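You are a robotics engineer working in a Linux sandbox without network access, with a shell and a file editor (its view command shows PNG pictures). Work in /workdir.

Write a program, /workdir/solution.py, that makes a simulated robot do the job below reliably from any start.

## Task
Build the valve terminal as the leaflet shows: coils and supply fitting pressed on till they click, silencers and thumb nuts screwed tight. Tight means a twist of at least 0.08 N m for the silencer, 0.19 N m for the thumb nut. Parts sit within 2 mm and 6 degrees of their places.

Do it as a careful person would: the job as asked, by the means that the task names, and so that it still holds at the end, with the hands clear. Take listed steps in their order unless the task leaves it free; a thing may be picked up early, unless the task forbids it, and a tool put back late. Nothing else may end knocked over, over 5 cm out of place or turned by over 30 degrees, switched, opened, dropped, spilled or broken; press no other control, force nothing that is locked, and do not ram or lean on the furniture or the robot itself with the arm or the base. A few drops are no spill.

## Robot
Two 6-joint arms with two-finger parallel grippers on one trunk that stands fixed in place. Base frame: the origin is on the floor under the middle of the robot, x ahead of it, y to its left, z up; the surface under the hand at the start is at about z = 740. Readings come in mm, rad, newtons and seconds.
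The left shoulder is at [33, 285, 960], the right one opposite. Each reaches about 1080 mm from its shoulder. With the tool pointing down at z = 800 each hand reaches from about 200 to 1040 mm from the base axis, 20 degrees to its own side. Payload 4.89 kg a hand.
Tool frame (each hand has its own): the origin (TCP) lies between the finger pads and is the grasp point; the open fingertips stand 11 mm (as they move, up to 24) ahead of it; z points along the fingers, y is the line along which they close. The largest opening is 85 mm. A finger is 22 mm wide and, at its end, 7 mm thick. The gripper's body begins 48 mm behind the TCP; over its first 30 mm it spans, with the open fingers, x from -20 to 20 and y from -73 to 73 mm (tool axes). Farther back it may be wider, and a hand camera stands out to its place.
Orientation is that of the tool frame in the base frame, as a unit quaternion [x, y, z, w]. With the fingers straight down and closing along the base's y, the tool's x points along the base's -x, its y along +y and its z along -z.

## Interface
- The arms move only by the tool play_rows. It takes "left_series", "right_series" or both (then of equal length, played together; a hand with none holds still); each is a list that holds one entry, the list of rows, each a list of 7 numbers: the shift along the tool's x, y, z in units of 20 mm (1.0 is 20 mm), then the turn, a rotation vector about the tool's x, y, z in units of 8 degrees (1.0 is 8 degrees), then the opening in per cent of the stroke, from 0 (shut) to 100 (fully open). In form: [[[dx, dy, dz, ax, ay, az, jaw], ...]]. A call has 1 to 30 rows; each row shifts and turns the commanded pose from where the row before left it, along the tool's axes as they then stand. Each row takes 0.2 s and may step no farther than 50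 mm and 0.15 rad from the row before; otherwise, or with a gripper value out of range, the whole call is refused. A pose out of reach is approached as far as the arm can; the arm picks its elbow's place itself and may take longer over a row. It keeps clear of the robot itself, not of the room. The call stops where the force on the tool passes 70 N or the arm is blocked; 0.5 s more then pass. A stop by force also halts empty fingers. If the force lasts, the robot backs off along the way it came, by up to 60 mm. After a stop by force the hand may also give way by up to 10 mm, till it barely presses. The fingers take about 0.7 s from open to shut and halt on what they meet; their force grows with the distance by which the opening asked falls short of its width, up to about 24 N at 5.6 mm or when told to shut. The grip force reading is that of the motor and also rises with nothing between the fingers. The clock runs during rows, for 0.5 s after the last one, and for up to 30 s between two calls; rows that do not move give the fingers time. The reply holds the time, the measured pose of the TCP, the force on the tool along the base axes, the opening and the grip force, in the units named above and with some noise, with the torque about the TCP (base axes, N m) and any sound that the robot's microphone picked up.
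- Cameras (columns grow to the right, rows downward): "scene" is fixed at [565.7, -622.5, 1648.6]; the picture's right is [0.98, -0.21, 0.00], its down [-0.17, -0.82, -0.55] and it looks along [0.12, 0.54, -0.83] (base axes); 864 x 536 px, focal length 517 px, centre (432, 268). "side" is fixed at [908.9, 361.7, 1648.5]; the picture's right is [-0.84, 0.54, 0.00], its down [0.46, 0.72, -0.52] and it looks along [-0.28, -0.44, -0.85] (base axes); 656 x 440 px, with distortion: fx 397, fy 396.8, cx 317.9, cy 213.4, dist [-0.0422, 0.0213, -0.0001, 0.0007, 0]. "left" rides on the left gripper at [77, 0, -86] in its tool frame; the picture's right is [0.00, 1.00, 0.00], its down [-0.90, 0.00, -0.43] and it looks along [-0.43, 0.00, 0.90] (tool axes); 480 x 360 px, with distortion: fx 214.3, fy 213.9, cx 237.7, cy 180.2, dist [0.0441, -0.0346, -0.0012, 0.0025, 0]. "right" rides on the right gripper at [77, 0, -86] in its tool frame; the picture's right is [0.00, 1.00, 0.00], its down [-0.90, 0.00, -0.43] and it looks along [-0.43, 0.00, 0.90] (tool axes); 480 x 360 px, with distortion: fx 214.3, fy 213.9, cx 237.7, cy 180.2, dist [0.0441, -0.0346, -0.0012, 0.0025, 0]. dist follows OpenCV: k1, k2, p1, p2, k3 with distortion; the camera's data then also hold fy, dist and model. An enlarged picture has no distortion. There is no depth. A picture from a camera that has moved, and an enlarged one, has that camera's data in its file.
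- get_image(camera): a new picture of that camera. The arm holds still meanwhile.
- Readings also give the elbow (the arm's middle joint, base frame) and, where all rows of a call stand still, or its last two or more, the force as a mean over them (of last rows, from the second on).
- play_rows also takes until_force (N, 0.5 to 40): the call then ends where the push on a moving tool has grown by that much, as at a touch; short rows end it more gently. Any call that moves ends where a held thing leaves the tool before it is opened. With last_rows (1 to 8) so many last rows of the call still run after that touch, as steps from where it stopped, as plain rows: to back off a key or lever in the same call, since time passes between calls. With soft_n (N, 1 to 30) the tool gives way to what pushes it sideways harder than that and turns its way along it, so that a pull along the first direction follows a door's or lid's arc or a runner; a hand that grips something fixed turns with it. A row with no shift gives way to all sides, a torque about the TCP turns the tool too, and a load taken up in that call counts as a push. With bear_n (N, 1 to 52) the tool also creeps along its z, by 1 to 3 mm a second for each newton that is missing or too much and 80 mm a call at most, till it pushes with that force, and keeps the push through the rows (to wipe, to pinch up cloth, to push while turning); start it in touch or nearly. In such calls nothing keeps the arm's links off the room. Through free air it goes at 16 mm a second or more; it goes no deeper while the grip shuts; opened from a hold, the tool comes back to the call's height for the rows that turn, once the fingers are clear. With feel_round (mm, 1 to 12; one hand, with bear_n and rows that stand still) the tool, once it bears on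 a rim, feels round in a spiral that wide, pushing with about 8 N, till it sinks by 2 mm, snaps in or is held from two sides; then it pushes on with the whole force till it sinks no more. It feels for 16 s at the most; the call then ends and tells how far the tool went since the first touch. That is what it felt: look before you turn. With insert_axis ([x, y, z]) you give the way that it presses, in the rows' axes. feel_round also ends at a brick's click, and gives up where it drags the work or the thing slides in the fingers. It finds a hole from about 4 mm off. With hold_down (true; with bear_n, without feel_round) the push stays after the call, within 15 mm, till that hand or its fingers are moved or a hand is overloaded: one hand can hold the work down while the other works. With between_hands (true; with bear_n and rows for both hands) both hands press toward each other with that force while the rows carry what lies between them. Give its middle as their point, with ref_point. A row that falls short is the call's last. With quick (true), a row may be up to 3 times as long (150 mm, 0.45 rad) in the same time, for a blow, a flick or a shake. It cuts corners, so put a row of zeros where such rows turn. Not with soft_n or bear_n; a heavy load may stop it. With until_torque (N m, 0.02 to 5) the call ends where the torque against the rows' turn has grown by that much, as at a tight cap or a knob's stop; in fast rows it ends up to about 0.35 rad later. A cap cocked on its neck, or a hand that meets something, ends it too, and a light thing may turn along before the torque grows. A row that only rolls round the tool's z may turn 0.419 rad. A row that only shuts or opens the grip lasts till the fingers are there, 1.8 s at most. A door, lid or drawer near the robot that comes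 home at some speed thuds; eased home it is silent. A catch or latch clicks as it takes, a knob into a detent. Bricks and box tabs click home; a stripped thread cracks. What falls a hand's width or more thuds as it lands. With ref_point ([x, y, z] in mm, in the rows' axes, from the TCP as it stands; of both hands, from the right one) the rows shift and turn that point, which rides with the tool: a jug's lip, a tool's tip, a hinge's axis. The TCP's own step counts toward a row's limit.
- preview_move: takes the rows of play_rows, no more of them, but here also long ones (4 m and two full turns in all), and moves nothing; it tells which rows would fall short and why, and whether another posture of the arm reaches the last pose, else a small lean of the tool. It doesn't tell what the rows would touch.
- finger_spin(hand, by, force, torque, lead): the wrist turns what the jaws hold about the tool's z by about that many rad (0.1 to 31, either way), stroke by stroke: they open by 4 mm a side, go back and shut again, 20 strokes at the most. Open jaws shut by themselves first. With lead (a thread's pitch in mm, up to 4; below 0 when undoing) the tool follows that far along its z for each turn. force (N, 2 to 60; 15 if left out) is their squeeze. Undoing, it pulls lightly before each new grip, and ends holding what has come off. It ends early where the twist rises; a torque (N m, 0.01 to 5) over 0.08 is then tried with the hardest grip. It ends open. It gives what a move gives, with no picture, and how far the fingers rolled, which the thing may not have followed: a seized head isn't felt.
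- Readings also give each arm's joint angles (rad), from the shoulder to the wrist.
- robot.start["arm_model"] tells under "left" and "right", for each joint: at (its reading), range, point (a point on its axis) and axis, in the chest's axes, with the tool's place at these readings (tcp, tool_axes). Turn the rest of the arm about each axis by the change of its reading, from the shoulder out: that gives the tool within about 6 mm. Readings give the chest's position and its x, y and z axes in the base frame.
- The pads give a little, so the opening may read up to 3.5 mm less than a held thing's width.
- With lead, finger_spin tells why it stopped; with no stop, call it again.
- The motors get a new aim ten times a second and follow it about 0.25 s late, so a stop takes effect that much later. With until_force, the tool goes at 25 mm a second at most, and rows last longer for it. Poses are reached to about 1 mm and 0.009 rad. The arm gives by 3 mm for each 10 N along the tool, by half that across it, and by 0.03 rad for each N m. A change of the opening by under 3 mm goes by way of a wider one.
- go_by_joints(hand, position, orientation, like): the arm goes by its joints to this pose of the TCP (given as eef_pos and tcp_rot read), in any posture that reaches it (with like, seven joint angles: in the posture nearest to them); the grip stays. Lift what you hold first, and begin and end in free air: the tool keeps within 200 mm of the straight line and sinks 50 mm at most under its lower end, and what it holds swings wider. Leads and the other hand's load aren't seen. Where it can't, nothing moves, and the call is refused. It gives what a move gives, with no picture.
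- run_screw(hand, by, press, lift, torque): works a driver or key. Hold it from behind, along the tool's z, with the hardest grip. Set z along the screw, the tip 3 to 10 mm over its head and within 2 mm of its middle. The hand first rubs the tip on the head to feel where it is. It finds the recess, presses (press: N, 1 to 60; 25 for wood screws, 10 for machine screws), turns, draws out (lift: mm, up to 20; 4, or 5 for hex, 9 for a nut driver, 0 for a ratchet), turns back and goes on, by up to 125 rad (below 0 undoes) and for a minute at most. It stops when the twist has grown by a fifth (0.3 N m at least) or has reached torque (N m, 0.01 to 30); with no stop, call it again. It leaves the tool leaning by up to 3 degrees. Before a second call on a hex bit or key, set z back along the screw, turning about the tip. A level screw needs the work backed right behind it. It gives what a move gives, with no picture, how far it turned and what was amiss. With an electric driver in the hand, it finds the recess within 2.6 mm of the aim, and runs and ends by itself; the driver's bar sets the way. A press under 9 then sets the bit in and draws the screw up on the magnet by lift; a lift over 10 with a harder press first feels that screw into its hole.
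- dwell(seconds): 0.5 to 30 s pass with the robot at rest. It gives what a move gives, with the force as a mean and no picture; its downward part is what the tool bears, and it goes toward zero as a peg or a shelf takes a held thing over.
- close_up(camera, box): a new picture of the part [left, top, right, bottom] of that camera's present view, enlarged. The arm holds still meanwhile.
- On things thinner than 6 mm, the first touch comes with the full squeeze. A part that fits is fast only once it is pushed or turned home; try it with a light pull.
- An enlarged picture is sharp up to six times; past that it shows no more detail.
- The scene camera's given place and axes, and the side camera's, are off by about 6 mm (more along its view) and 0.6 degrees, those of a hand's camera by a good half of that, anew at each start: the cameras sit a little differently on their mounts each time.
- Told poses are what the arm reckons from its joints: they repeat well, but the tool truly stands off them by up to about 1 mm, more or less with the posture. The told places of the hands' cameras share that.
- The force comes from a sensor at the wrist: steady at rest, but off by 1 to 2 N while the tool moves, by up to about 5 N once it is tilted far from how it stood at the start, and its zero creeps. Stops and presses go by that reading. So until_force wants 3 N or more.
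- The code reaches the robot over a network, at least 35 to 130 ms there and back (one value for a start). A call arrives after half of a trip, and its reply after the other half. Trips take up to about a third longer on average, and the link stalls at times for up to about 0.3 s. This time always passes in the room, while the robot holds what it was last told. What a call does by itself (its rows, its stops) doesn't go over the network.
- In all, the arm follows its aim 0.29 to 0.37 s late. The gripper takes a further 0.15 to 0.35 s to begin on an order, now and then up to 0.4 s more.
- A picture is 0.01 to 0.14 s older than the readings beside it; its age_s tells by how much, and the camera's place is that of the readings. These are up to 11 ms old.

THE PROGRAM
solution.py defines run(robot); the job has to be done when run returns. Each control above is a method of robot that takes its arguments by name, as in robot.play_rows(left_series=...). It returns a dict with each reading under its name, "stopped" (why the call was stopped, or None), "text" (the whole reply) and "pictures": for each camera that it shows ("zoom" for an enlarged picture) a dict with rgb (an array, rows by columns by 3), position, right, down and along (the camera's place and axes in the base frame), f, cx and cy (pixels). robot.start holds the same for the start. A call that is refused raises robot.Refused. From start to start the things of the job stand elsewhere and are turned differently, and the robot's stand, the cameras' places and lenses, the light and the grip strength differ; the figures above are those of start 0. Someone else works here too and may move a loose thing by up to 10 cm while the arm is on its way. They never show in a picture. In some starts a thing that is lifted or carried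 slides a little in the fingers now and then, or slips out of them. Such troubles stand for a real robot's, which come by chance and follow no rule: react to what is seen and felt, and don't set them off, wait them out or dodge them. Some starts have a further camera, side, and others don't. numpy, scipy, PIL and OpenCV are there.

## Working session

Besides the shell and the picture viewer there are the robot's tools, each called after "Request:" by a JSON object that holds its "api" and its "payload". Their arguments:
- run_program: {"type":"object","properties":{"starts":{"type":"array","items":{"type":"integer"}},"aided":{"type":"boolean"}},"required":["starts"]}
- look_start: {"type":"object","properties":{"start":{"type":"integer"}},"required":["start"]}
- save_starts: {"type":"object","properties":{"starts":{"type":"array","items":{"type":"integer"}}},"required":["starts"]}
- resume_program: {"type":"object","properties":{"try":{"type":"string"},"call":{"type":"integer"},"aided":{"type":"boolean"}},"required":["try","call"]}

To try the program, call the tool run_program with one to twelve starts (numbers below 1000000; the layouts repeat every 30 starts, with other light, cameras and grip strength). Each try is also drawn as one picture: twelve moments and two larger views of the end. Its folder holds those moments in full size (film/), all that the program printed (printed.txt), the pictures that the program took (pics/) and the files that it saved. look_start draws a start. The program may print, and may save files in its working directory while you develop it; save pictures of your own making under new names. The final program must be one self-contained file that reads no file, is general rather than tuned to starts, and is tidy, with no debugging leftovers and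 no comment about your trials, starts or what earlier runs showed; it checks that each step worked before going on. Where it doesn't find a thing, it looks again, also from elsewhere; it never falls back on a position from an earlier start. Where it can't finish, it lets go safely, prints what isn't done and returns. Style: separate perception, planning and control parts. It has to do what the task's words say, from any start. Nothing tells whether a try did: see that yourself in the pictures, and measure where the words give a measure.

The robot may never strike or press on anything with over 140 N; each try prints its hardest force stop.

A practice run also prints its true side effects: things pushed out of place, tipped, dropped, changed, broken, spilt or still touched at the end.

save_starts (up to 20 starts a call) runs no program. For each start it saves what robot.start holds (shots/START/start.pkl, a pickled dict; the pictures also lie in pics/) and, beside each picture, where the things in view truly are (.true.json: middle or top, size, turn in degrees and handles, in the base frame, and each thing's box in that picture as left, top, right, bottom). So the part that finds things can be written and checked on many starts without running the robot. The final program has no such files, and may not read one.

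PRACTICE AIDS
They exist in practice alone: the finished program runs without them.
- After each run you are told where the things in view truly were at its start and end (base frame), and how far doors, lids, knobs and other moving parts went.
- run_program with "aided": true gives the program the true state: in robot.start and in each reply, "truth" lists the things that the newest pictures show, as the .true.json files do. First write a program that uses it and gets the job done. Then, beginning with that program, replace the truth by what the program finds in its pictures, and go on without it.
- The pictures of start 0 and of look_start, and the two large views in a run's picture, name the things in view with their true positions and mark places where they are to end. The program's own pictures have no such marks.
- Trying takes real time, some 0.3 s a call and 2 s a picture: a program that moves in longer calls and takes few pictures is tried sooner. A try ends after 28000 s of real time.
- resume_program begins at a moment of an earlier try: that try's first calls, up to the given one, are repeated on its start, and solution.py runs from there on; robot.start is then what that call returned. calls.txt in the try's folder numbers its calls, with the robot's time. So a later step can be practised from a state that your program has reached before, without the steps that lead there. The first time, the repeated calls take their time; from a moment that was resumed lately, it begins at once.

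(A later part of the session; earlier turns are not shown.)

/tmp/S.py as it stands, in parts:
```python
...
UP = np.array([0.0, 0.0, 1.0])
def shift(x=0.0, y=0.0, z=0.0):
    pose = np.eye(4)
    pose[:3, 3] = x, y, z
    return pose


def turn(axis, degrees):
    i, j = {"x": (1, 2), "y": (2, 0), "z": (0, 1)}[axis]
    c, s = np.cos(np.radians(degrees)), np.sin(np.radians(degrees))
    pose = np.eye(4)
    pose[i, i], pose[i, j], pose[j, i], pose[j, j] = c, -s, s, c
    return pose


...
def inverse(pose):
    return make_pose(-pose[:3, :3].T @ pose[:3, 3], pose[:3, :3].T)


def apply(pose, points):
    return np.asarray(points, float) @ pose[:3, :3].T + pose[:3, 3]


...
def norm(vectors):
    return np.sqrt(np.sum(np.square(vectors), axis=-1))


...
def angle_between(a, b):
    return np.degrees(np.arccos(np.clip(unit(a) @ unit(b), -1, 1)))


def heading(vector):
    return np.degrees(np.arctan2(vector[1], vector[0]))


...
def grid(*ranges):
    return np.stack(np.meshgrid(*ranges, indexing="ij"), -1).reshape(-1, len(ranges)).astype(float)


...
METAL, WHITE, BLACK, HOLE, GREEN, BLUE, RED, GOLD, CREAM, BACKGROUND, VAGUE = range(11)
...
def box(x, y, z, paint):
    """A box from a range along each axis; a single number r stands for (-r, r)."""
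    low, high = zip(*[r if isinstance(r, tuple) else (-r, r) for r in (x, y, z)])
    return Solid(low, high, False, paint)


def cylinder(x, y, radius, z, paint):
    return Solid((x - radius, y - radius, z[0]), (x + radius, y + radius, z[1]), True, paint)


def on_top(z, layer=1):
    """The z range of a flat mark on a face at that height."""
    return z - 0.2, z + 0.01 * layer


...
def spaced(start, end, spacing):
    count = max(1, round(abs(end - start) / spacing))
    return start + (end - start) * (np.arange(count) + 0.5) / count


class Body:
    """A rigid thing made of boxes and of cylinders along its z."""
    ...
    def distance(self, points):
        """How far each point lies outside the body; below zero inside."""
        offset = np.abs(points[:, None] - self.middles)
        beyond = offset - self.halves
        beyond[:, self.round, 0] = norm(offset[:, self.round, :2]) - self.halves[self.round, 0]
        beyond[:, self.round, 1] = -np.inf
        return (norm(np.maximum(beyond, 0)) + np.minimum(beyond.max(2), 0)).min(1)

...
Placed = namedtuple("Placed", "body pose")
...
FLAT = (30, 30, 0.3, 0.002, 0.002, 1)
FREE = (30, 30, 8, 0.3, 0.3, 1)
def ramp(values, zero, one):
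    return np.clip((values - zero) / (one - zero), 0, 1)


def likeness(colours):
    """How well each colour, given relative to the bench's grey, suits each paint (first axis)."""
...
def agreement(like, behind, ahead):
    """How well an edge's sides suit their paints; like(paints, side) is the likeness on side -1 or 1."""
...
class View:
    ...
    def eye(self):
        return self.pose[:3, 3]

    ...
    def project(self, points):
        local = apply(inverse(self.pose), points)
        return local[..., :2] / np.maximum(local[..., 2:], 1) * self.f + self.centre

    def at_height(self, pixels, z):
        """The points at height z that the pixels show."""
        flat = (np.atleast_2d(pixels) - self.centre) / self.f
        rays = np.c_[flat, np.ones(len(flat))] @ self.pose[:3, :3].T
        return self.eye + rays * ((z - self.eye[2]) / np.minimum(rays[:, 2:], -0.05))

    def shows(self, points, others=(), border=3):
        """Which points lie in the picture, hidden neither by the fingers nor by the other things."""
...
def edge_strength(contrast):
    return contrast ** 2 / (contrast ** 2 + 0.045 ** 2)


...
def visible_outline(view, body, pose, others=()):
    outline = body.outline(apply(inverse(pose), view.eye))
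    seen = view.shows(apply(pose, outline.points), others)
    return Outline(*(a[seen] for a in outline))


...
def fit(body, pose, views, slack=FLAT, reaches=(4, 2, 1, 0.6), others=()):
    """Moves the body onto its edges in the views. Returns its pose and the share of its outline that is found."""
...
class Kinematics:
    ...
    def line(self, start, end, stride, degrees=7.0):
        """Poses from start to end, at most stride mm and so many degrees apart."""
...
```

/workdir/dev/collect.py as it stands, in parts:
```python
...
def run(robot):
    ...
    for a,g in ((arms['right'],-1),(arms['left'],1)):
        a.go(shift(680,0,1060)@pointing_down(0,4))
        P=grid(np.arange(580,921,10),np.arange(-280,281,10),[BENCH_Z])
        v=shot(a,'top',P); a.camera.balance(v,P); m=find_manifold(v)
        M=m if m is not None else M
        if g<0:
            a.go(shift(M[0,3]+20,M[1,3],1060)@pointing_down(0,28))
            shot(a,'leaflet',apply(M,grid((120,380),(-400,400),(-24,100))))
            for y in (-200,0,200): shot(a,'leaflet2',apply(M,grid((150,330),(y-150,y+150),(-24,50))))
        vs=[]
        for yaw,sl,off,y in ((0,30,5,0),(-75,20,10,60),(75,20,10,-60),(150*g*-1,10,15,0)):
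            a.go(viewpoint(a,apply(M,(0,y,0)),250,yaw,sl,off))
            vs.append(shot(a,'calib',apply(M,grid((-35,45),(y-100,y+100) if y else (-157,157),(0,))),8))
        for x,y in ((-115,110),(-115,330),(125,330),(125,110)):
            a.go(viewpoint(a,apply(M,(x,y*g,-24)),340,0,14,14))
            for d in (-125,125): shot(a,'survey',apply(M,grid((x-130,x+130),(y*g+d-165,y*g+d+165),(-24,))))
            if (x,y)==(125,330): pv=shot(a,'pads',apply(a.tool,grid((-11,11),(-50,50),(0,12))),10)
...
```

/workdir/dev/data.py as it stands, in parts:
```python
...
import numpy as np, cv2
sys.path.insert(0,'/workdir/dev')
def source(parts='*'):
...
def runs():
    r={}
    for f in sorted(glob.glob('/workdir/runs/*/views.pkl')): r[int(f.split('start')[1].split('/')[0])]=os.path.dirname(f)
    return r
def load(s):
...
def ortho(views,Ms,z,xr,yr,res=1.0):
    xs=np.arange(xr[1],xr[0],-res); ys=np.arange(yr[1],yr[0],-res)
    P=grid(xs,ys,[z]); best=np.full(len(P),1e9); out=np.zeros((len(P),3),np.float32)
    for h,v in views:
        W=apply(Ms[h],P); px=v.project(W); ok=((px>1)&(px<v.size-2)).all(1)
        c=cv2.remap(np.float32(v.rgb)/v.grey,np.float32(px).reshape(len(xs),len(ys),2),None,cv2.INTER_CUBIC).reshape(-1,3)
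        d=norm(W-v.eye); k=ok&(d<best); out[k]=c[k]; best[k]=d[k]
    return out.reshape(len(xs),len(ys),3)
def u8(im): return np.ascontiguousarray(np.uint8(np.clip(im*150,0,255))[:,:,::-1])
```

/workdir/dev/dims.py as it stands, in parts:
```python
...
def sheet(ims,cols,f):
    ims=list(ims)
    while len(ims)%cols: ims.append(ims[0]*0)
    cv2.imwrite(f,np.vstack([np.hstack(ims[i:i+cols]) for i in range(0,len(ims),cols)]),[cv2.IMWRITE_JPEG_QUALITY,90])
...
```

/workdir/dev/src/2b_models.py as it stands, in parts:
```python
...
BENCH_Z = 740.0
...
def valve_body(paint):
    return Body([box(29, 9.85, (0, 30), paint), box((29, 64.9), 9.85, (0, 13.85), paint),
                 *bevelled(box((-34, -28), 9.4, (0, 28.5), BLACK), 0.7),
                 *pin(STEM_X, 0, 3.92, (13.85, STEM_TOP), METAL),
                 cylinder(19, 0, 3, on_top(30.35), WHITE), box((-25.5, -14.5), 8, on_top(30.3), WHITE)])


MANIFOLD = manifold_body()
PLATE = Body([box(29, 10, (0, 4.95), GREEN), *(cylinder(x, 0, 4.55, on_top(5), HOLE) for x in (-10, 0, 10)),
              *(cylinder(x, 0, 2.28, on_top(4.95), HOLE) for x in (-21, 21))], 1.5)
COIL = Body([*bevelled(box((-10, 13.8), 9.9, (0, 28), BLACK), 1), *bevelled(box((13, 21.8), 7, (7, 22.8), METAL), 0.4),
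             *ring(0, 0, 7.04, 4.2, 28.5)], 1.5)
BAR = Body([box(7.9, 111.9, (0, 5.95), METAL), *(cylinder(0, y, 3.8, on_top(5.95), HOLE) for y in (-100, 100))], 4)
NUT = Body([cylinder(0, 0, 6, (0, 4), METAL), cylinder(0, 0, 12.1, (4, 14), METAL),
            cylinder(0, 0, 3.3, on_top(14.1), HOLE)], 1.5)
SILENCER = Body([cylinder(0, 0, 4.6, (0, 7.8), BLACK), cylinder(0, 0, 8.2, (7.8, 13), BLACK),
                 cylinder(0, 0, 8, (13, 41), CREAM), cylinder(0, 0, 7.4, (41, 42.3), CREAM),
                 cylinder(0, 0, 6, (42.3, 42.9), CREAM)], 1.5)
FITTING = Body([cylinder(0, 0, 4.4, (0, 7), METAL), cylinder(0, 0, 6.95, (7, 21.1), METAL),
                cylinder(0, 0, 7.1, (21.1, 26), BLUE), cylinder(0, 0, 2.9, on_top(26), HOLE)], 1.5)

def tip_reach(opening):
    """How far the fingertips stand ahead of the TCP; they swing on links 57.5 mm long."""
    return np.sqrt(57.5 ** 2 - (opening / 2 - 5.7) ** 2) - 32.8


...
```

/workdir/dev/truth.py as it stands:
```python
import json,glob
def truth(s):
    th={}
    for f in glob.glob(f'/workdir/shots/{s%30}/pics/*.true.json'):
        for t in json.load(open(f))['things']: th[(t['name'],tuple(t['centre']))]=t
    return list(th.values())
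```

View /workdir/v/a.png

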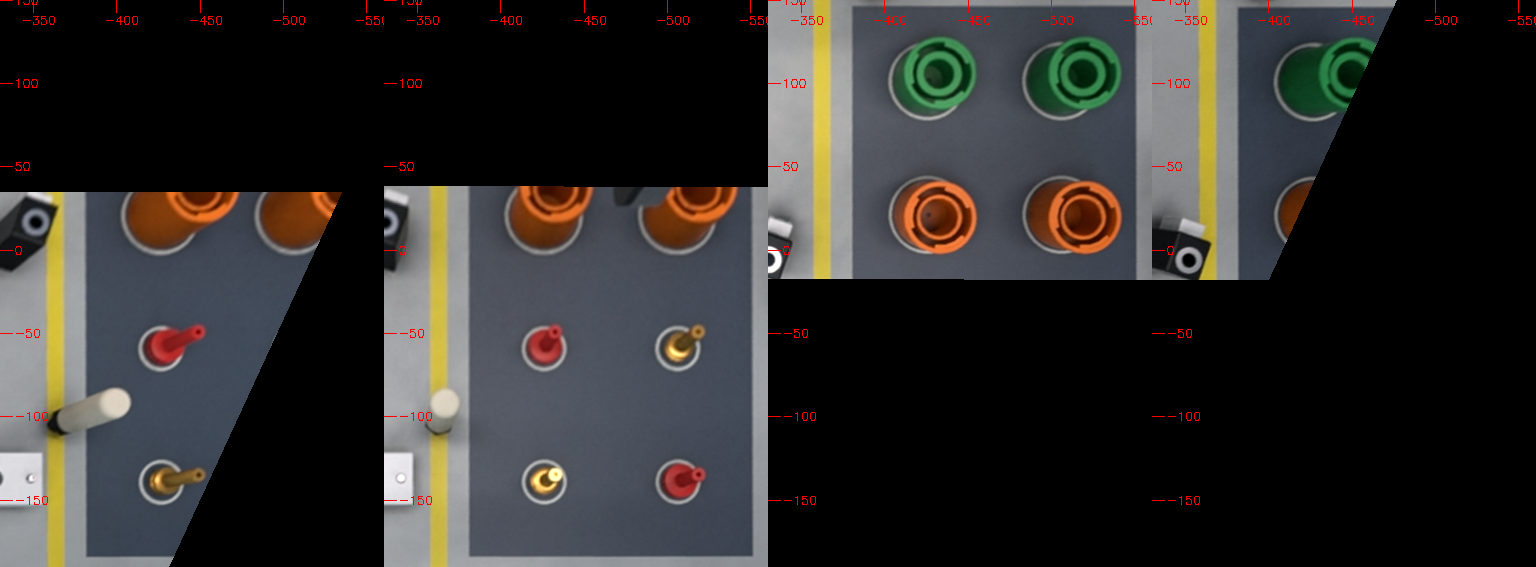

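View /workdir/v/b.png

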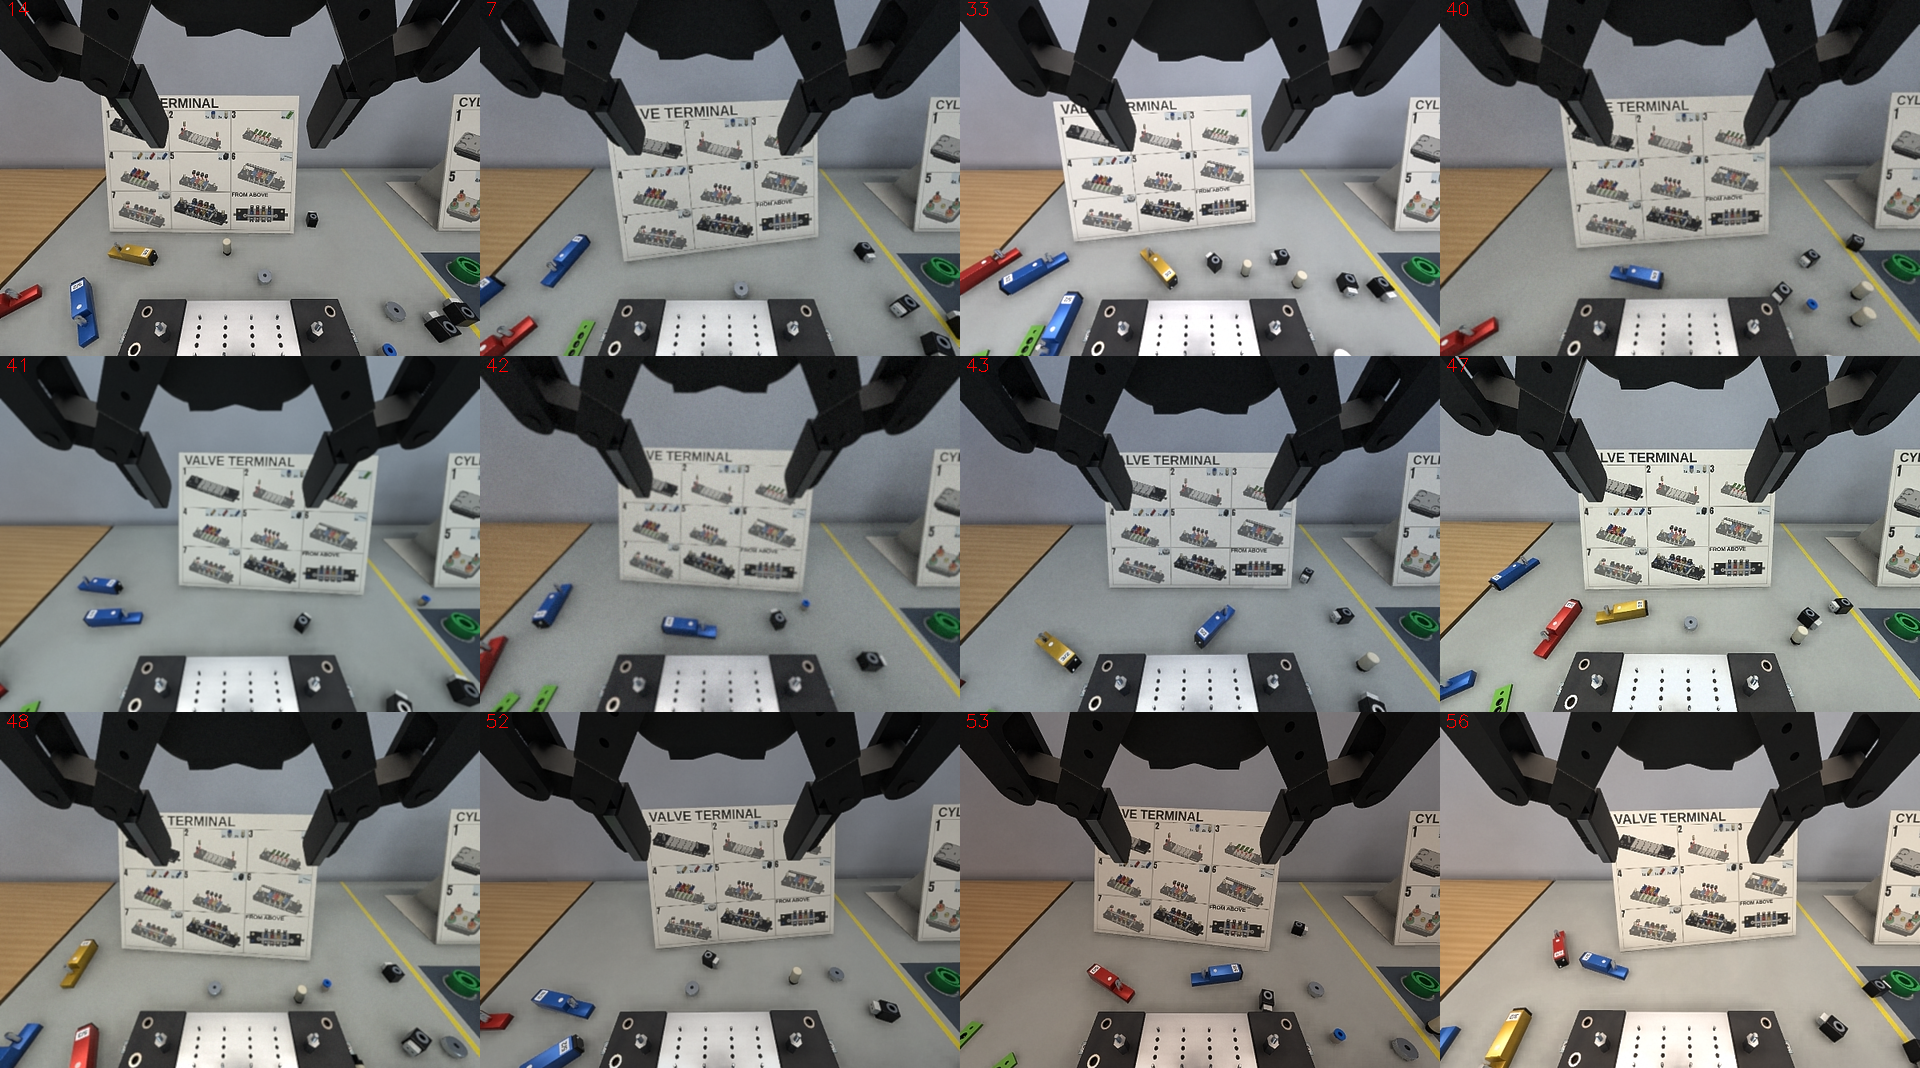

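```bash
cd /workdir; cat > /tmp/o.py <<'E'
import sys; sys.path.insert(0,'/workdir/dev')
from data import *
V,M=load(14); v=[v for h,t,v in V if t=='leaflet'][0]; M=M['right']
px=v.size-1-np.array([(109,232),(294,233),(100,95),(299,95)],float)
def pose(p): return M@shift(p[0],p[1],-23)@turn('z',p[2])@turn('y',-p[3])
def res(p): return (v.project(apply(pose(p),[(0,p[4],0),(0,-p[4],0),(p[5],p[4],0),(p[5],-p[4],0)]))-px).ravel()
r=least_squares(res,[200,0,0,55,200,300]); print(r.x,r.fun); P=pose(r.x)
vs=[w for h,t,w in V if t in('leaflet','leaflet2')]
im=u8(ortho([('a',w) for w in vs[::-1]],{'a':P},0,(-20,300),(-220,220),0.35))
for x in range(0,301,10):
    k=int((300-x)/.35); cv2.line(im,(0,k),(12,k),(0,0,255)); cv2.putText(im,str(x),(14,k+4),0,.4,(0,0,255))
for y in range(-200,201,20):
    c=int((220-y)/.35); cv2.line(im,(c,0),(c,12),(0,0,255)); cv2.putText(im,str(y),(c-12,24),0,.4,(0,0,255))
cv2.imwrite('/workdir/v/a.png',im)
g=im.mean(2)
from scipy.signal import find_peaks
a=np.median(g[:,250:1000],1); print(300-.35*find_peaks(-a,prominence=12)[0]); a=np.median(g[400:850],0); print(220-.35*find_peaks(-a,prominence=12)[0])
E
python /tmp/o.py
```

```text
[197.32  84.27  -0.6   59.66 213.8  304.92] [-0.06  0.09 -0.14 -0.09  0.05  0.    0.13  0.  ]
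[295.8  294.4  293.   291.6  287.4  280.75 273.4  221.6  184.15  95.6   57.8   55.    50.45  30.5    8.45  -0.3 ]
[ 213.35  203.2   166.8   146.5   133.9   127.95   95.05   71.6    69.15   67.75   14.55    4.4    -3.65  -12.75  -66.3   -68.05 -111.8  -118.45 -125.1
 -127.2  -131.4  -138.4  -145.4  -203.15 -213.3 ]
```

View /workdir/v/a.png

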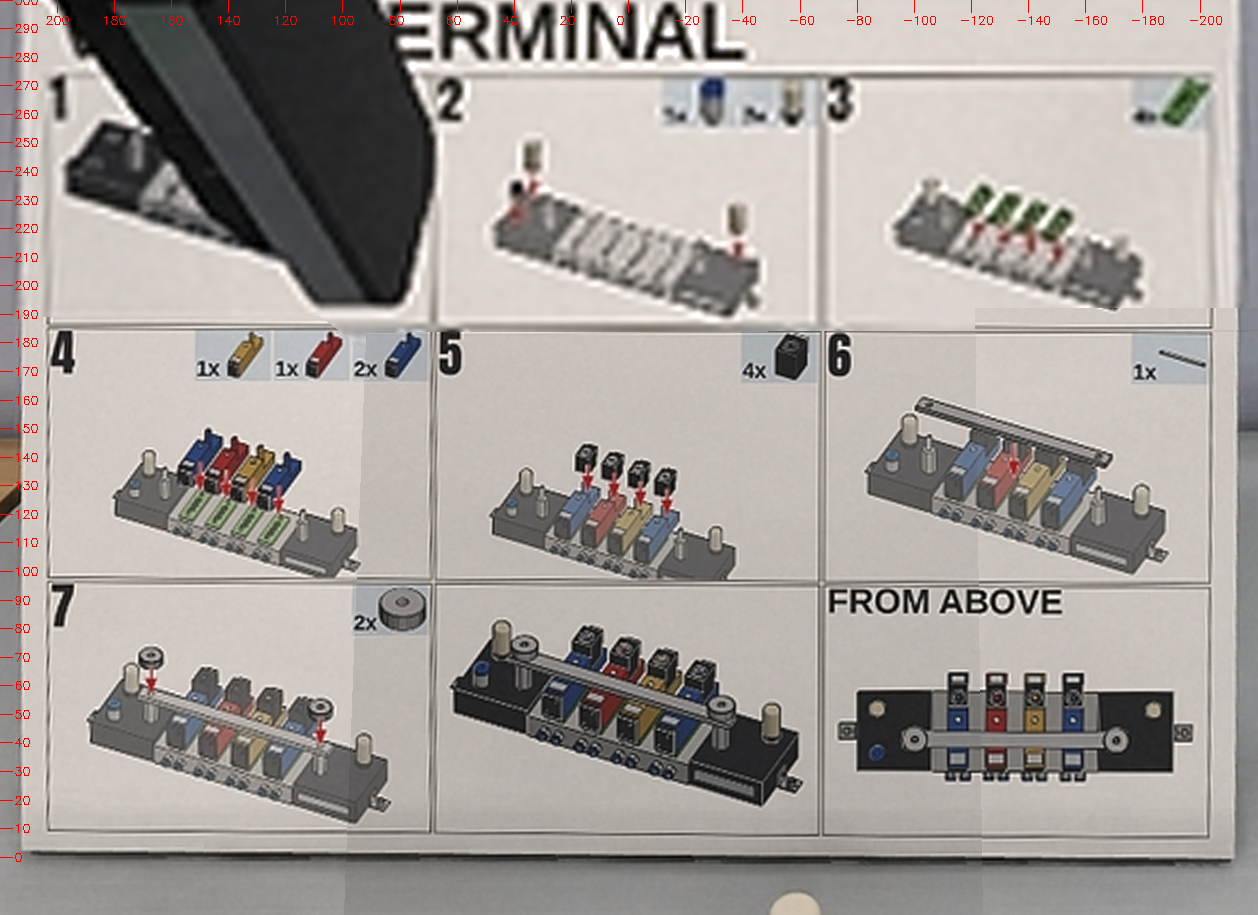

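```bash
cd /workdir; python - <<'E'
s=open('dev/src/2b_models.py').read()
new='''
# A rest is a way of lying on the bench: a turn, a height above the bench, and after how many degrees
# about the vertical it looks the same (0 for a round thing).
Rest = namedtuple("Rest", "turn height period")
Kind = namedtuple("Kind", "name body paint rests")

RACK_HEIGHT = 11.0
UPRIGHT, UPSIDE_DOWN = np.eye(4), turn("x", 180)
ROUND_RESTS = (Rest(UPRIGHT, 0, 0), Rest(turn("y", 90), 0, 360), Rest(UPSIDE_DOWN, 0, 0))
BOX_RESTS = tuple(Rest(turn("x", roll), 0, 360) for roll in (0, 90, -90))

SUPPLY_FITTING = Kind("supply fitting", FITTING, BLUE, ROUND_RESTS)
SILENCERS = Kind("silencer", SILENCER, CREAM, ROUND_RESTS[:2])
SEAL_PLATES = Kind("seal plate", PLATE, GREEN, (Rest(UPRIGHT, 0, 180), Rest(UPRIGHT, RACK_HEIGHT, 180),
                                                Rest(turn("y", 19), 0, 360), Rest(turn("x", 42), 0, 360)))
VALVES = {paint: Kind(f"{name} valve", valve_body(paint), paint, BOX_RESTS)
          for name, paint in (("blue", BLUE), ("red", RED), ("gold", GOLD))}
COILS = Kind("coil", COIL, BLACK, (*BOX_RESTS, Rest(turn("y", -90), 0, 360)))
CLAMP_BAR = Kind("clamp bar", BAR, METAL, (Rest(UPRIGHT, 0, 180), Rest(UPRIGHT, RACK_HEIGHT, 180),
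                                           Rest(turn("y", 45), 0, 360)))
THUMB_NUTS = Kind("thumb nut", NUT, METAL, ROUND_RESTS[::2])

# What else belongs to the workbench, in the manifold's frame but with z = 0 on the bench.
WORK_AREA = ((-225, 330), (-470, 470))
RACKS = Body([box((-143, -108), (180, 370), (0, RACK_HEIGHT), METAL),
              box((-154, -124), (-346, -190), (0, RACK_HEIGHT), METAL),
              *(box((-153, -113), (y - 12, y + 12), (0, RACK_HEIGHT), METAL) for y in (-70, 70)),
              box((-3, 15), 174, (0, 10), METAL)])
MARKINGS = Body([box((-235, 500), y, (-1, 0), VAGUE) for y in ((-369, -358), (-382, -379), (423, 437))] +
                [box((x - 1, x + 1), (-552, -380), (-1, 0), VAGUE) for x in (-184, 146)])
NEXT_STATION = Body([*(cylinder(x, y, 22, (0, 28), VAGUE) for x in (21, 101) for y in (-426, -506)),
                     *(cylinder(x, y, 11, (0, 25), VAGUE) for x in (-139, -59) for y in (-426, -506)),
                     box((-200, 120), (-900, -580), (0, 110), VAGUE)])

# The leaflet's frame: the origin lies amid its lower edge, x runs up the sheet.
LEAFLET_LEAN = turn("y", -60)
LEAFLET = Body([box((0, 305), 213.5, (-3, 0), METAL),
                *(box((x - 0.6, x + 0.6), 203, on_top(0), HOLE) for x in (8.5, 96.3, 184.8, 273.4)),
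                *(box((8.5, 273.4), (y - 0.6, y + 0.6), on_top(0), HOLE) for y in (-203.2, -67.7, 67.7, 203.2))], 8)
NEXT_LEAFLET = shift(200, -675) @ LEAFLET_LEAN


def tip_reach('''
s=s.replace('\n\ndef tip_reach(',new)
open('dev/src/2b_models.py','w').write(s)
E
cat > dev/src/3c_find.py <<'E'
@dataclass(eq=False)
class Part:
    kind: Kind
    pose: np.ndarray
    score: float = 0.0

    @property
    def placed(self):
        return Placed(self.kind.body, self.pose)

    @property
    def middle(self):
        return apply(self.pose, self.kind.body.middle)


def disc(radius):
    size = 2 * max(1, round(radius)) + 1
    return cv2.getStructuringElement(cv2.MORPH_ELLIPSE, (size, size))


def gradients(colours):
    """The contrast at each pixel and the direction, from 0 to pi, across its edge."""
    dx, dy = (cv2.Sobel(colours, -1, *order, scale=0.25) for order in ((1, 0), (0, 1)))
    xx, yy, xy = (np.mean(a * b, axis=2) for a, b in ((dx, dx), (dy, dy), (dx, dy)))
    return np.sqrt(xx + yy), np.arctan2(2 * xy, xx - yy) / 2 % np.pi


class Patch:
    """The piece of a view round a point, at grain mm a pixel, made ready for trying many poses."""

    DIRECTIONS = 16

    def __init__(self, view, point, radius, grain=1.0):
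        self.view, self.maps = view, {}
        self.zoom = apply(inverse(view.pose), point)[2] / view.f / grain
        colours = cv2.resize(view.colours, None, fx=self.zoom, fy=self.zoom,
                             interpolation=cv2.INTER_AREA if self.zoom < 1 else cv2.INTER_LINEAR)
        middle = np.clip(view.project(point), 0, view.size) * self.zoom
        self.low = np.int32(np.maximum(middle - radius / grain, 0))
        high = np.int32(middle + radius / grain)
        colours = colours[self.low[1]:high[1], self.low[0]:high[0]]
        contrast, self.direction = gradients(colours)
        self.strength, self.likes = edge_strength(contrast), likeness(colours)

    def suitability(self, behind, ahead, direction):
        """How well each pixel, or one close to it, suits such an edge; the border stands for what isn't seen."""
        if (behind, ahead, direction) not in self.maps:
            angle = 2 * np.pi * direction / self.DIRECTIONS
            step = np.round(1.8 * np.array([np.sin(angle), np.cos(angle)])).astype(int)
            suits = agreement(lambda paints, side: np.roll(self.likes[paints[0]], -side * step, (0, 1)).reshape(1, -1),
                              np.array([behind]), np.array([ahead])).reshape(self.strength.shape)
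            value = np.float32(self.strength * suits * ramp(np.abs(np.cos(self.direction - angle)), 0.85, 0.96))
            spread = np.maximum(cv2.dilate(value, np.ones((3, 3))), 0.8 * cv2.dilate(value, disc(2)))
            self.maps[behind, ahead, direction] = np.pad(spread, 1, constant_values=0.3)
        return self.maps[behind, ahead, direction]

    def best_shift(self, body, pose, shifts):
        """The score and the pose for the one of the shifts that suits the picture best."""
        view = self.view
        outline = body.outline(apply(inverse(pose), view.eye))
        points = apply(pose, outline.points)
        pixels = view.project(points)
        across = view.project(points + 0.1 * outline.sideways @ pose[:3, :3].T) - pixels
        direction = np.round(np.arctan2(across[:, 1], across[:, 0]) * self.DIRECTIONS / (2 * np.pi)) % self.DIRECTIONS
        sorts, sort_of = np.unique(np.c_[outline.behind, outline.ahead, direction].astype(int), axis=0,
                                   return_inverse=True)
        places = np.int32((view.project(points[:, None] + shifts) + 0.5) * self.zoom - self.low + 1)
        places = np.clip(places, 0, np.array(self.strength.shape[::-1]) + 1)
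        scores = sum(self.suitability(*sort)[places[sort_of == i, :, 1], places[sort_of == i, :, 0]].sum(0)
                     for i, sort in enumerate(sorts)) / len(points)
        return scores.max(), shift(*shifts[scores.argmax()]) @ pose


def find_leaflet(view, bench):
    """The pose of the leaflet behind the manifold, or None."""
    middle = bench @ shift(215, 0, 1)
    patch = Patch(view, apply(middle @ LEAFLET_LEAN, LEAFLET.middle), 600, 2.0)
    shifts = grid(np.arange(-66, 67, 6), np.arange(-180, 181, 6), [0])
    tries = [patch.best_shift(LEAFLET, middle @ turn("z", yaw) @ LEAFLET_LEAN, shifts) for yaw in range(-18, 19, 2)]
    pose, score = max((fit(LEAFLET, pose, [view], reaches=(8, 5, 3))
                       for _, pose in sorted(tries, key=lambda t: -t[0])[:3]), key=lambda result: result[1])
    return pose if score > 0.3 else None


def resting(body, rest, yaw, point):
    """The pose of a body at rest with its middle over the point."""
    pose = turn("z", yaw) @ rest.turn
    x, y, _ = point - apply(pose, body.middle)
    return shift(x, y, BENCH_Z + rest.height - apply(pose, body.skin)[:, 2].min()) @ pose


def best_views(views, point, count=4):
    showing = [view for view in views if view.shows(point[None], border=-10)[0]]
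    return sorted(showing, key=lambda view: norm(point - view.eye))[:count]


def refine(kind, pose, views, others, reaches=(4, 2, 1, 0.6)):
    """The part as it fits best near that pose: as level as it is, or else tipped."""
    level = Part(kind, *fit(kind.body, pose, views, FLAT, reaches, others))
    if level.score < 0.15:
        return level
    tipped = Part(kind, *fit(kind.body, level.pose, views, FREE, reaches, others))
    lowest = apply(tipped.pose, kind.body.skin)[:, 2].min() - BENCH_Z
    return tipped if tipped.score > level.score + 0.04 and -3 < lowest < RACK_HEIGHT + 3 else level


def recognise(view, pixel, views, kinds, others):
    """The part that best explains what the view shows at that pixel, or None."""
    point = view.at_height(pixel, BENCH_Z + 10)[0]
    amounts = (Patch(view, point, 18).likes > 0.5).sum((1, 2))
    views, best = best_views(views, point), None
    for kind in sorted(kinds, key=lambda k: (k.paint == METAL, -amounts[k.paint], k.body.radius)):
        if amounts[kind.paint] < 25:
            continue
        body = kind.body
        patch = Patch(view, point, 2 * body.radius + 15)
        steps = np.arange(-body.radius - 6, body.radius + 6, 2.5)
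        shifts = grid(steps, steps, [0])
        for rest in kind.rests:
            height = apply(resting(body, rest, 0, point), body.middle)[2]
            spot = view.at_height(pixel, height)[0]
            covering = shifts[body.distance(apply(inverse(resting(body, rest, 0, spot)), spot - shifts)) < 7]
            tries = [patch.best_shift(body, resting(body, rest, yaw, spot), apply(turn("z", yaw), covering))
                     for yaw in spaced(0, rest.period, np.degrees(5 / body.radius))]
            for score, pose in sorted(tries, key=lambda t: -t[0])[:2]:
                if score > max(0.35, best.score - 0.15 if best else 0):
                    part = refine(kind, pose, views, others)
                    best = part if not best or part.score > best.score + 0.01 else best
            if best and best.score > 0.8 and rest.period:
                return best
    return best


def silhouette(view, things):
    mask = np.zeros(view.size[::-1], np.uint8)
    for body, pose in things:
        for low, high in zip(body.low - 1.5, body.high + 1.5):
            points = apply(pose, grid(*(np.linspace(a, b, 2 + int((b - a) / 40)) for a, b in zip(low, high))))
            points = points[apply(inverse(view.pose), points)[:, 2] > 20]
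            if len(points) > 2:
                cv2.fillConvexPoly(mask, cv2.convexHull(np.int32(np.round(view.project(points)))), 1)
    return cv2.dilate(mask, disc(2)) > 0


def unexplained_spots(view, things):
    """Pixels amid edges that belong to none of the things, each with the size of its patch in mm."""
    scale = view.f / norm(view.at_height(view.size / 2, BENCH_Z)[0] - view.eye)
    contrast, _ = gradients(cv2.GaussianBlur(view.colours, (0, 0), 0.5 * scale))
    edges = (contrast * max(1, scale / 1.5) > 0.05) & ~silhouette(view, things)
    filled = cv2.morphologyEx(np.uint8(edges), cv2.MORPH_CLOSE, disc(9 * scale))
    depth = cv2.distanceTransform(np.pad(filled, 1), cv2.DIST_L2, 3)[1:-1, 1:-1].copy() / np.float32(scale)
    spots = []
    while depth.max() > 4.5:
        _, size, _, pixel = cv2.minMaxLoc(depth)
        spots.append((size, np.array(pixel, float)))
        cv2.circle(depth, pixel, round(24 * scale), 0, -1)
    return spots


def overlaps(part, things):
    skin = apply(part.pose, 0.6 * part.kind.body.skin + 0.4 * part.kind.body.middle)
    return any(np.mean(body.distance(apply(inverse(pose), skin)) < 0) > 0.3 for body, pose in things)


def find_parts(views, wanted, known, bench):
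    """Looks for the wanted kinds (one entry for each part) where the known things don't explain the views."""
    wanted, found, doubtful = list(wanted), [], []

    def things():
        return [*known, *(part.placed for part in found)]

    def take(part):
        if any(kind is part.kind for kind in wanted) and not overlaps(part, things()):
            wanted.pop([kind is part.kind for kind in wanted].index(True))
            found.append(part)

    spots = [(size, view, pixel) for view in views for size, pixel in unexplained_spots(view, known)]
    for _, view, pixel in sorted(spots, key=lambda spot: -spot[0]):
        point = view.at_height(pixel, BENCH_Z + 10)
        inside = all(low < at < high for at, (low, high) in zip(apply(inverse(bench), point[0]), WORK_AREA))
        if not wanted or not inside or not view.shows(point)[0]:
            continue
        if silhouette(view, [part.placed for part in found])[int(pixel[1]), int(pixel[0])]:
            continue
        part = recognise(view, pixel, views, {kind.name: kind for kind in wanted}.values(), things())
        if part and part.score > 0.68:
            take(part)
        elif part and part.score > 0.45:
            doubtful.append(part)
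    for part in sorted(doubtful, key=lambda p: -p.score):
        take(part)
    return found


E
cat > dev/tfind.py <<'E'
from data import *
import time
ALL=[SUPPLY_FITTING,*[SILENCERS]*2,*[SEAL_PLATES]*4,VALVES[BLUE],VALVES[BLUE],VALVES[RED],VALVES[GOLD],*[COILS]*4,CLAMP_BAR,*[THUMB_NUTS]*2]
def draw(v,things,sc=1):
    im=cv2.resize(np.ascontiguousarray(v.rgb[:,:,::-1]),None,fx=sc,fy=sc,interpolation=cv2.INTER_CUBIC)
    for b,p in things:
        if apply(inverse(v.pose),apply(p,b.middle))[2]<20: continue
        o=visible_outline(v,b,p)
        for q in (v.project(apply(p,o.points))+.5)*sc-.5: cv2.circle(im,tuple(np.int32(q*16)),8,(255,0,255),-1,cv2.LINE_AA,4)
    return im
if __name__=='__main__':
  for s in ([int(a) for a in sys.argv[1:]] or runs()):
    V,M=load(s); M=M['right']; B=shift(M[0,3],M[1,3],BENCH_Z)@turn('z',heading(M[:3,0]))
    t=time.time(); lv=[v for h,t_,v in V if t_=='leaflet'][0]; L=find_leaflet(lv,B); t1=time.time()-t
    known=[Placed(MANIFOLD,M),Placed(RACKS,B),Placed(MARKINGS,B),Placed(NEXT_STATION,B),Placed(LEAFLET,L),Placed(LEAFLET,B@NEXT_LEAFLET)]
    views=[v for h,t_,v in V if t_=='survey']
    n=[0]; real=S.recognise
    def rec(*a): n[0]+=1; return real(*a)
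    S.recognise=rec
    t=time.time(); F=find_parts(views,ALL,known,B); S.recognise=real
    print(s,'leaflet',apply(inverse(B),L[:3,3]).round(),round(heading(L[:3,1])-90,1),round(fit(LEAFLET,L,[lv],reaches=(3,))[1],2),f'{t1:.1f}s; parts',len(F),f'{time.time()-t:.0f}s seeds {n[0]}', 'min score %.2f'%min(p.score for p in F))
    for T in truth(s):
        c=[(norm(p.middle-T['centre']),i) for i,p in enumerate(F) if p.kind.name in T['name']]
        if not c or min(c)[0]>3: print('   MISS',T['name'],T['centre'],T['tilt'],c and round(min(c)[0],1))
    for p in F:
        tilt=angle_between(p.pose[:3,2],UP)
        if p.score<.68 or (tilt>5 and p.kind is not SEAL_PLATES): print('   ',p.kind.name,p.middle.round(),'tilt %.0f score %.2f'%(tilt,p.score))
    pickle.dump((L,[(p.kind.name,p.pose,p.score) for p in F]),open(runs()[s]+'/found.pkl','wb'))
E
cd dev; export OMP_NUM_THREADS=1 OPENBLAS_NUM_THREADS=1; (python tfind.py 14 7 33 > /tmp/a.txt 2>&1 &  python tfind.py 40 41 48 > /tmp/b.txt 2>&1; wait); cat /tmp/a.txt /tmp/b.txt
```

```text
Still running in the background as job /tmp/bash_jobs.1000/e5738bd48f75 (pid 2290).
```

```bash
cat /tmp/a.txt /tmp/b.txt; ps aux | grep tfind | head; kill -INT $(pgrep -f "python tfind") ; sleep 2; cat /tmp/a.txt /tmp/b.txt; kill -- -$(cat /tmp/bash_jobs.1000/e5738bd48f75/pid)
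```

```text
agent     2318  0.0  0.0   4320  2644 ?        S    15:27   0:00 grep tfindkill: usage: kill [-s sigspec | -n signum | -sigspec] pid | jobspec ... or kill -l [sigspec]
```

```bash
cd /workdir/dev; export OMP_NUM_THREADS=1 OPENBLAS_NUM_THREADS=1; sed -i 's/def rec(\*a): n\[0\]+=1; return real(\*a)/def rec(*a):\n        n[0]+=1; t0=time.time(); r=real(*a)\n        if os.environ.get("VERB"): print("  seed",apply(inverse(B),a[0].at_height(a[1],750)[0]).round(),r and (r.kind.name,round(r.score,2)),round(time.time()-t0,1),flush=True)\n        return r/' tfind.py; VERB=1 timeout -s INT 70 python -m cProfile -s tottime tfind.py 14 2>&1 | head -60 | cut -c1-150
```

```text
  seed [ 27. 238.  10.] ('blue valve', np.float64(0.65)) 8.4
  seed [  12. -302.   10.] ('coil', np.float64(0.84)) 0.3
  seed [ 41. 383.  10.] ('red valve', np.float64(0.63)) 7.8
  seed [  9. 221.  10.] ('blue valve', np.float64(0.65)) 7.6
  seed [ 49. 369.  10.] ('red valve', np.float64(0.65)) 7.1
  seed [ 31. 244.  10.] ('blue valve', np.float64(0.65)) 8.4
  seed [ 61. 357.  10.] ('red valve', np.float64(0.65)) 7.2
  seed [ 41. 384.  10.] ('red valve', np.float64(0.62)) 7.4
  seed [-48. 335.  10.] ('blue valve', np.float64(0.66)) 7.9
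  seed [-154. -130.   10.] ('coil', np.float64(0.83)) 0.5
         6918775 function calls (6902436 primitive calls) in 69.939 seconds

   Ordered by: internal time

   ncalls  tottime  percall  cumtime  percall filename:lineno(function)
    23840   14.623    0.001   22.961    0.001 S.py:440(project)
     4820   14.533    0.003   64.202    0.013 S.py:659(best_shift)
    77641    8.326    0.000    8.348    0.000 S.py:52(apply)
   157150    6.786    0.000   11.534    0.000 S.py:671(<genexpr>)
    27773    6.137    0.000    6.191    0.000 _methods.py:98(_clip)
   352684    4.743    0.000    4.743    0.000 {method 'reduce' of 'numpy.ufunc' objects}
   152331    2.317    0.000    4.300    0.000 S.py:647(suitability)
    14590    2.316    0.000    6.266    0.000 S.py:192(cast)
     5793    0.602    0.000    9.080    0.002 S.py:223(outline)
     5579    0.513    0.000    1.251    0.000 S.py:399(agreement)
    16951    0.444    0.000    0.834    0.000 _arraysetops_impl.py:908(_in1d)
     4826    0.372    0.000    0.372    0.000 {method 'argsort' of 'numpy.ndarray' objects}
    24920    0.360    0.000    0.477    0.000 _index_tricks_impl.py:344(__getitem__)
     9239    0.303    0.000    0.303    0.000 {dilate}
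     5793    0.250    0.000    1.062    0.000 S.py:210(flanks)
     9212    0.204    0.000    0.244    0.000 numeric.py:1219(roll)
    94508    0.200    0.000    0.302    0.000 numeric.py:1420(normalize_axis_tuple)
    10658    0.193    0.000    0.585    0.000 numeric.py:1556(cross)
    38072    0.189    0.000    0.394    0.000 S.py:48(inverse)
   124394    0.176    0.000    0.732    0.000 fromnumeric.py:69(_wrapreduction)
    21931    0.174    0.000    0.325    0.000 S.py:378(ramp)
    53829    0.174    0.000    0.633    0.000 S.py:68(norm)
     4819    0.173    0.000   11.707    0.002 {built-in method builtins.sum}
    60085    0.173    0.000    0.223    0.000 _twodim_base_impl.py:176(eye)
      973    0.167    0.000    0.773    0.001 S.py:473(match_edges)
     4826    0.157    0.000    0.703    0.000 _arraysetops_impl.py:348(_unique1d)
    42648    0.139    0.000    0.477    0.000 numeric.py:1482(moveaxis)
       72    0.138    0.002    3.946    0.055 S.py:510(fit)
    20485    0.121    0.000    0.423    0.000 S.py:72(unit)
    14087    0.115    0.000    0.148    0.000 _stride_tricks_impl.py:340(_broadcast_to)
     9834    0.102    0.000    0.126    0.000 S.py:34(turn)
   194213    0.098    0.000    0.098    0.000 {built-in method numpy.array}
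     1160    0.096    0.000    0.670    0.001 S.py:450(shows)
    21806    0.095    0.000    0.095    0.000 getlimits.py:698(__init__)
    85646    0.093    0.000    0.665    0.000 fromnumeric.py:2338(sum)
     1022    0.091    0.000    0.256    0.000 S.py:382(likeness)
     5860    0.085    0.000    0.142    0.000 _shape_base_impl.py:1211(tile)
     5001    0.083    0.000    0.344    0.000 S.py:687(resting)
    39213    0.081    0.000    0.209    0.000 S.py:42(make_pose)
    38544    0.081    0.000    0.081    0.000 S.py:420(pose)
     4826    0.079    0.000    1.069    0.000 _arraysetops_impl.py:145(unique)
       11    0.079    0.007   67.316    6.120 S.py:709(recognise)
     8564    0.076    0.000    0.084    0.000 shape_base.py:380(stack)
    20382    0.073    0.000    0.073    0.000 {method 'argmax' of 'numpy.ndarray' objects}
     2919    0.071    0.000    0.071    0.000 {remap}
```

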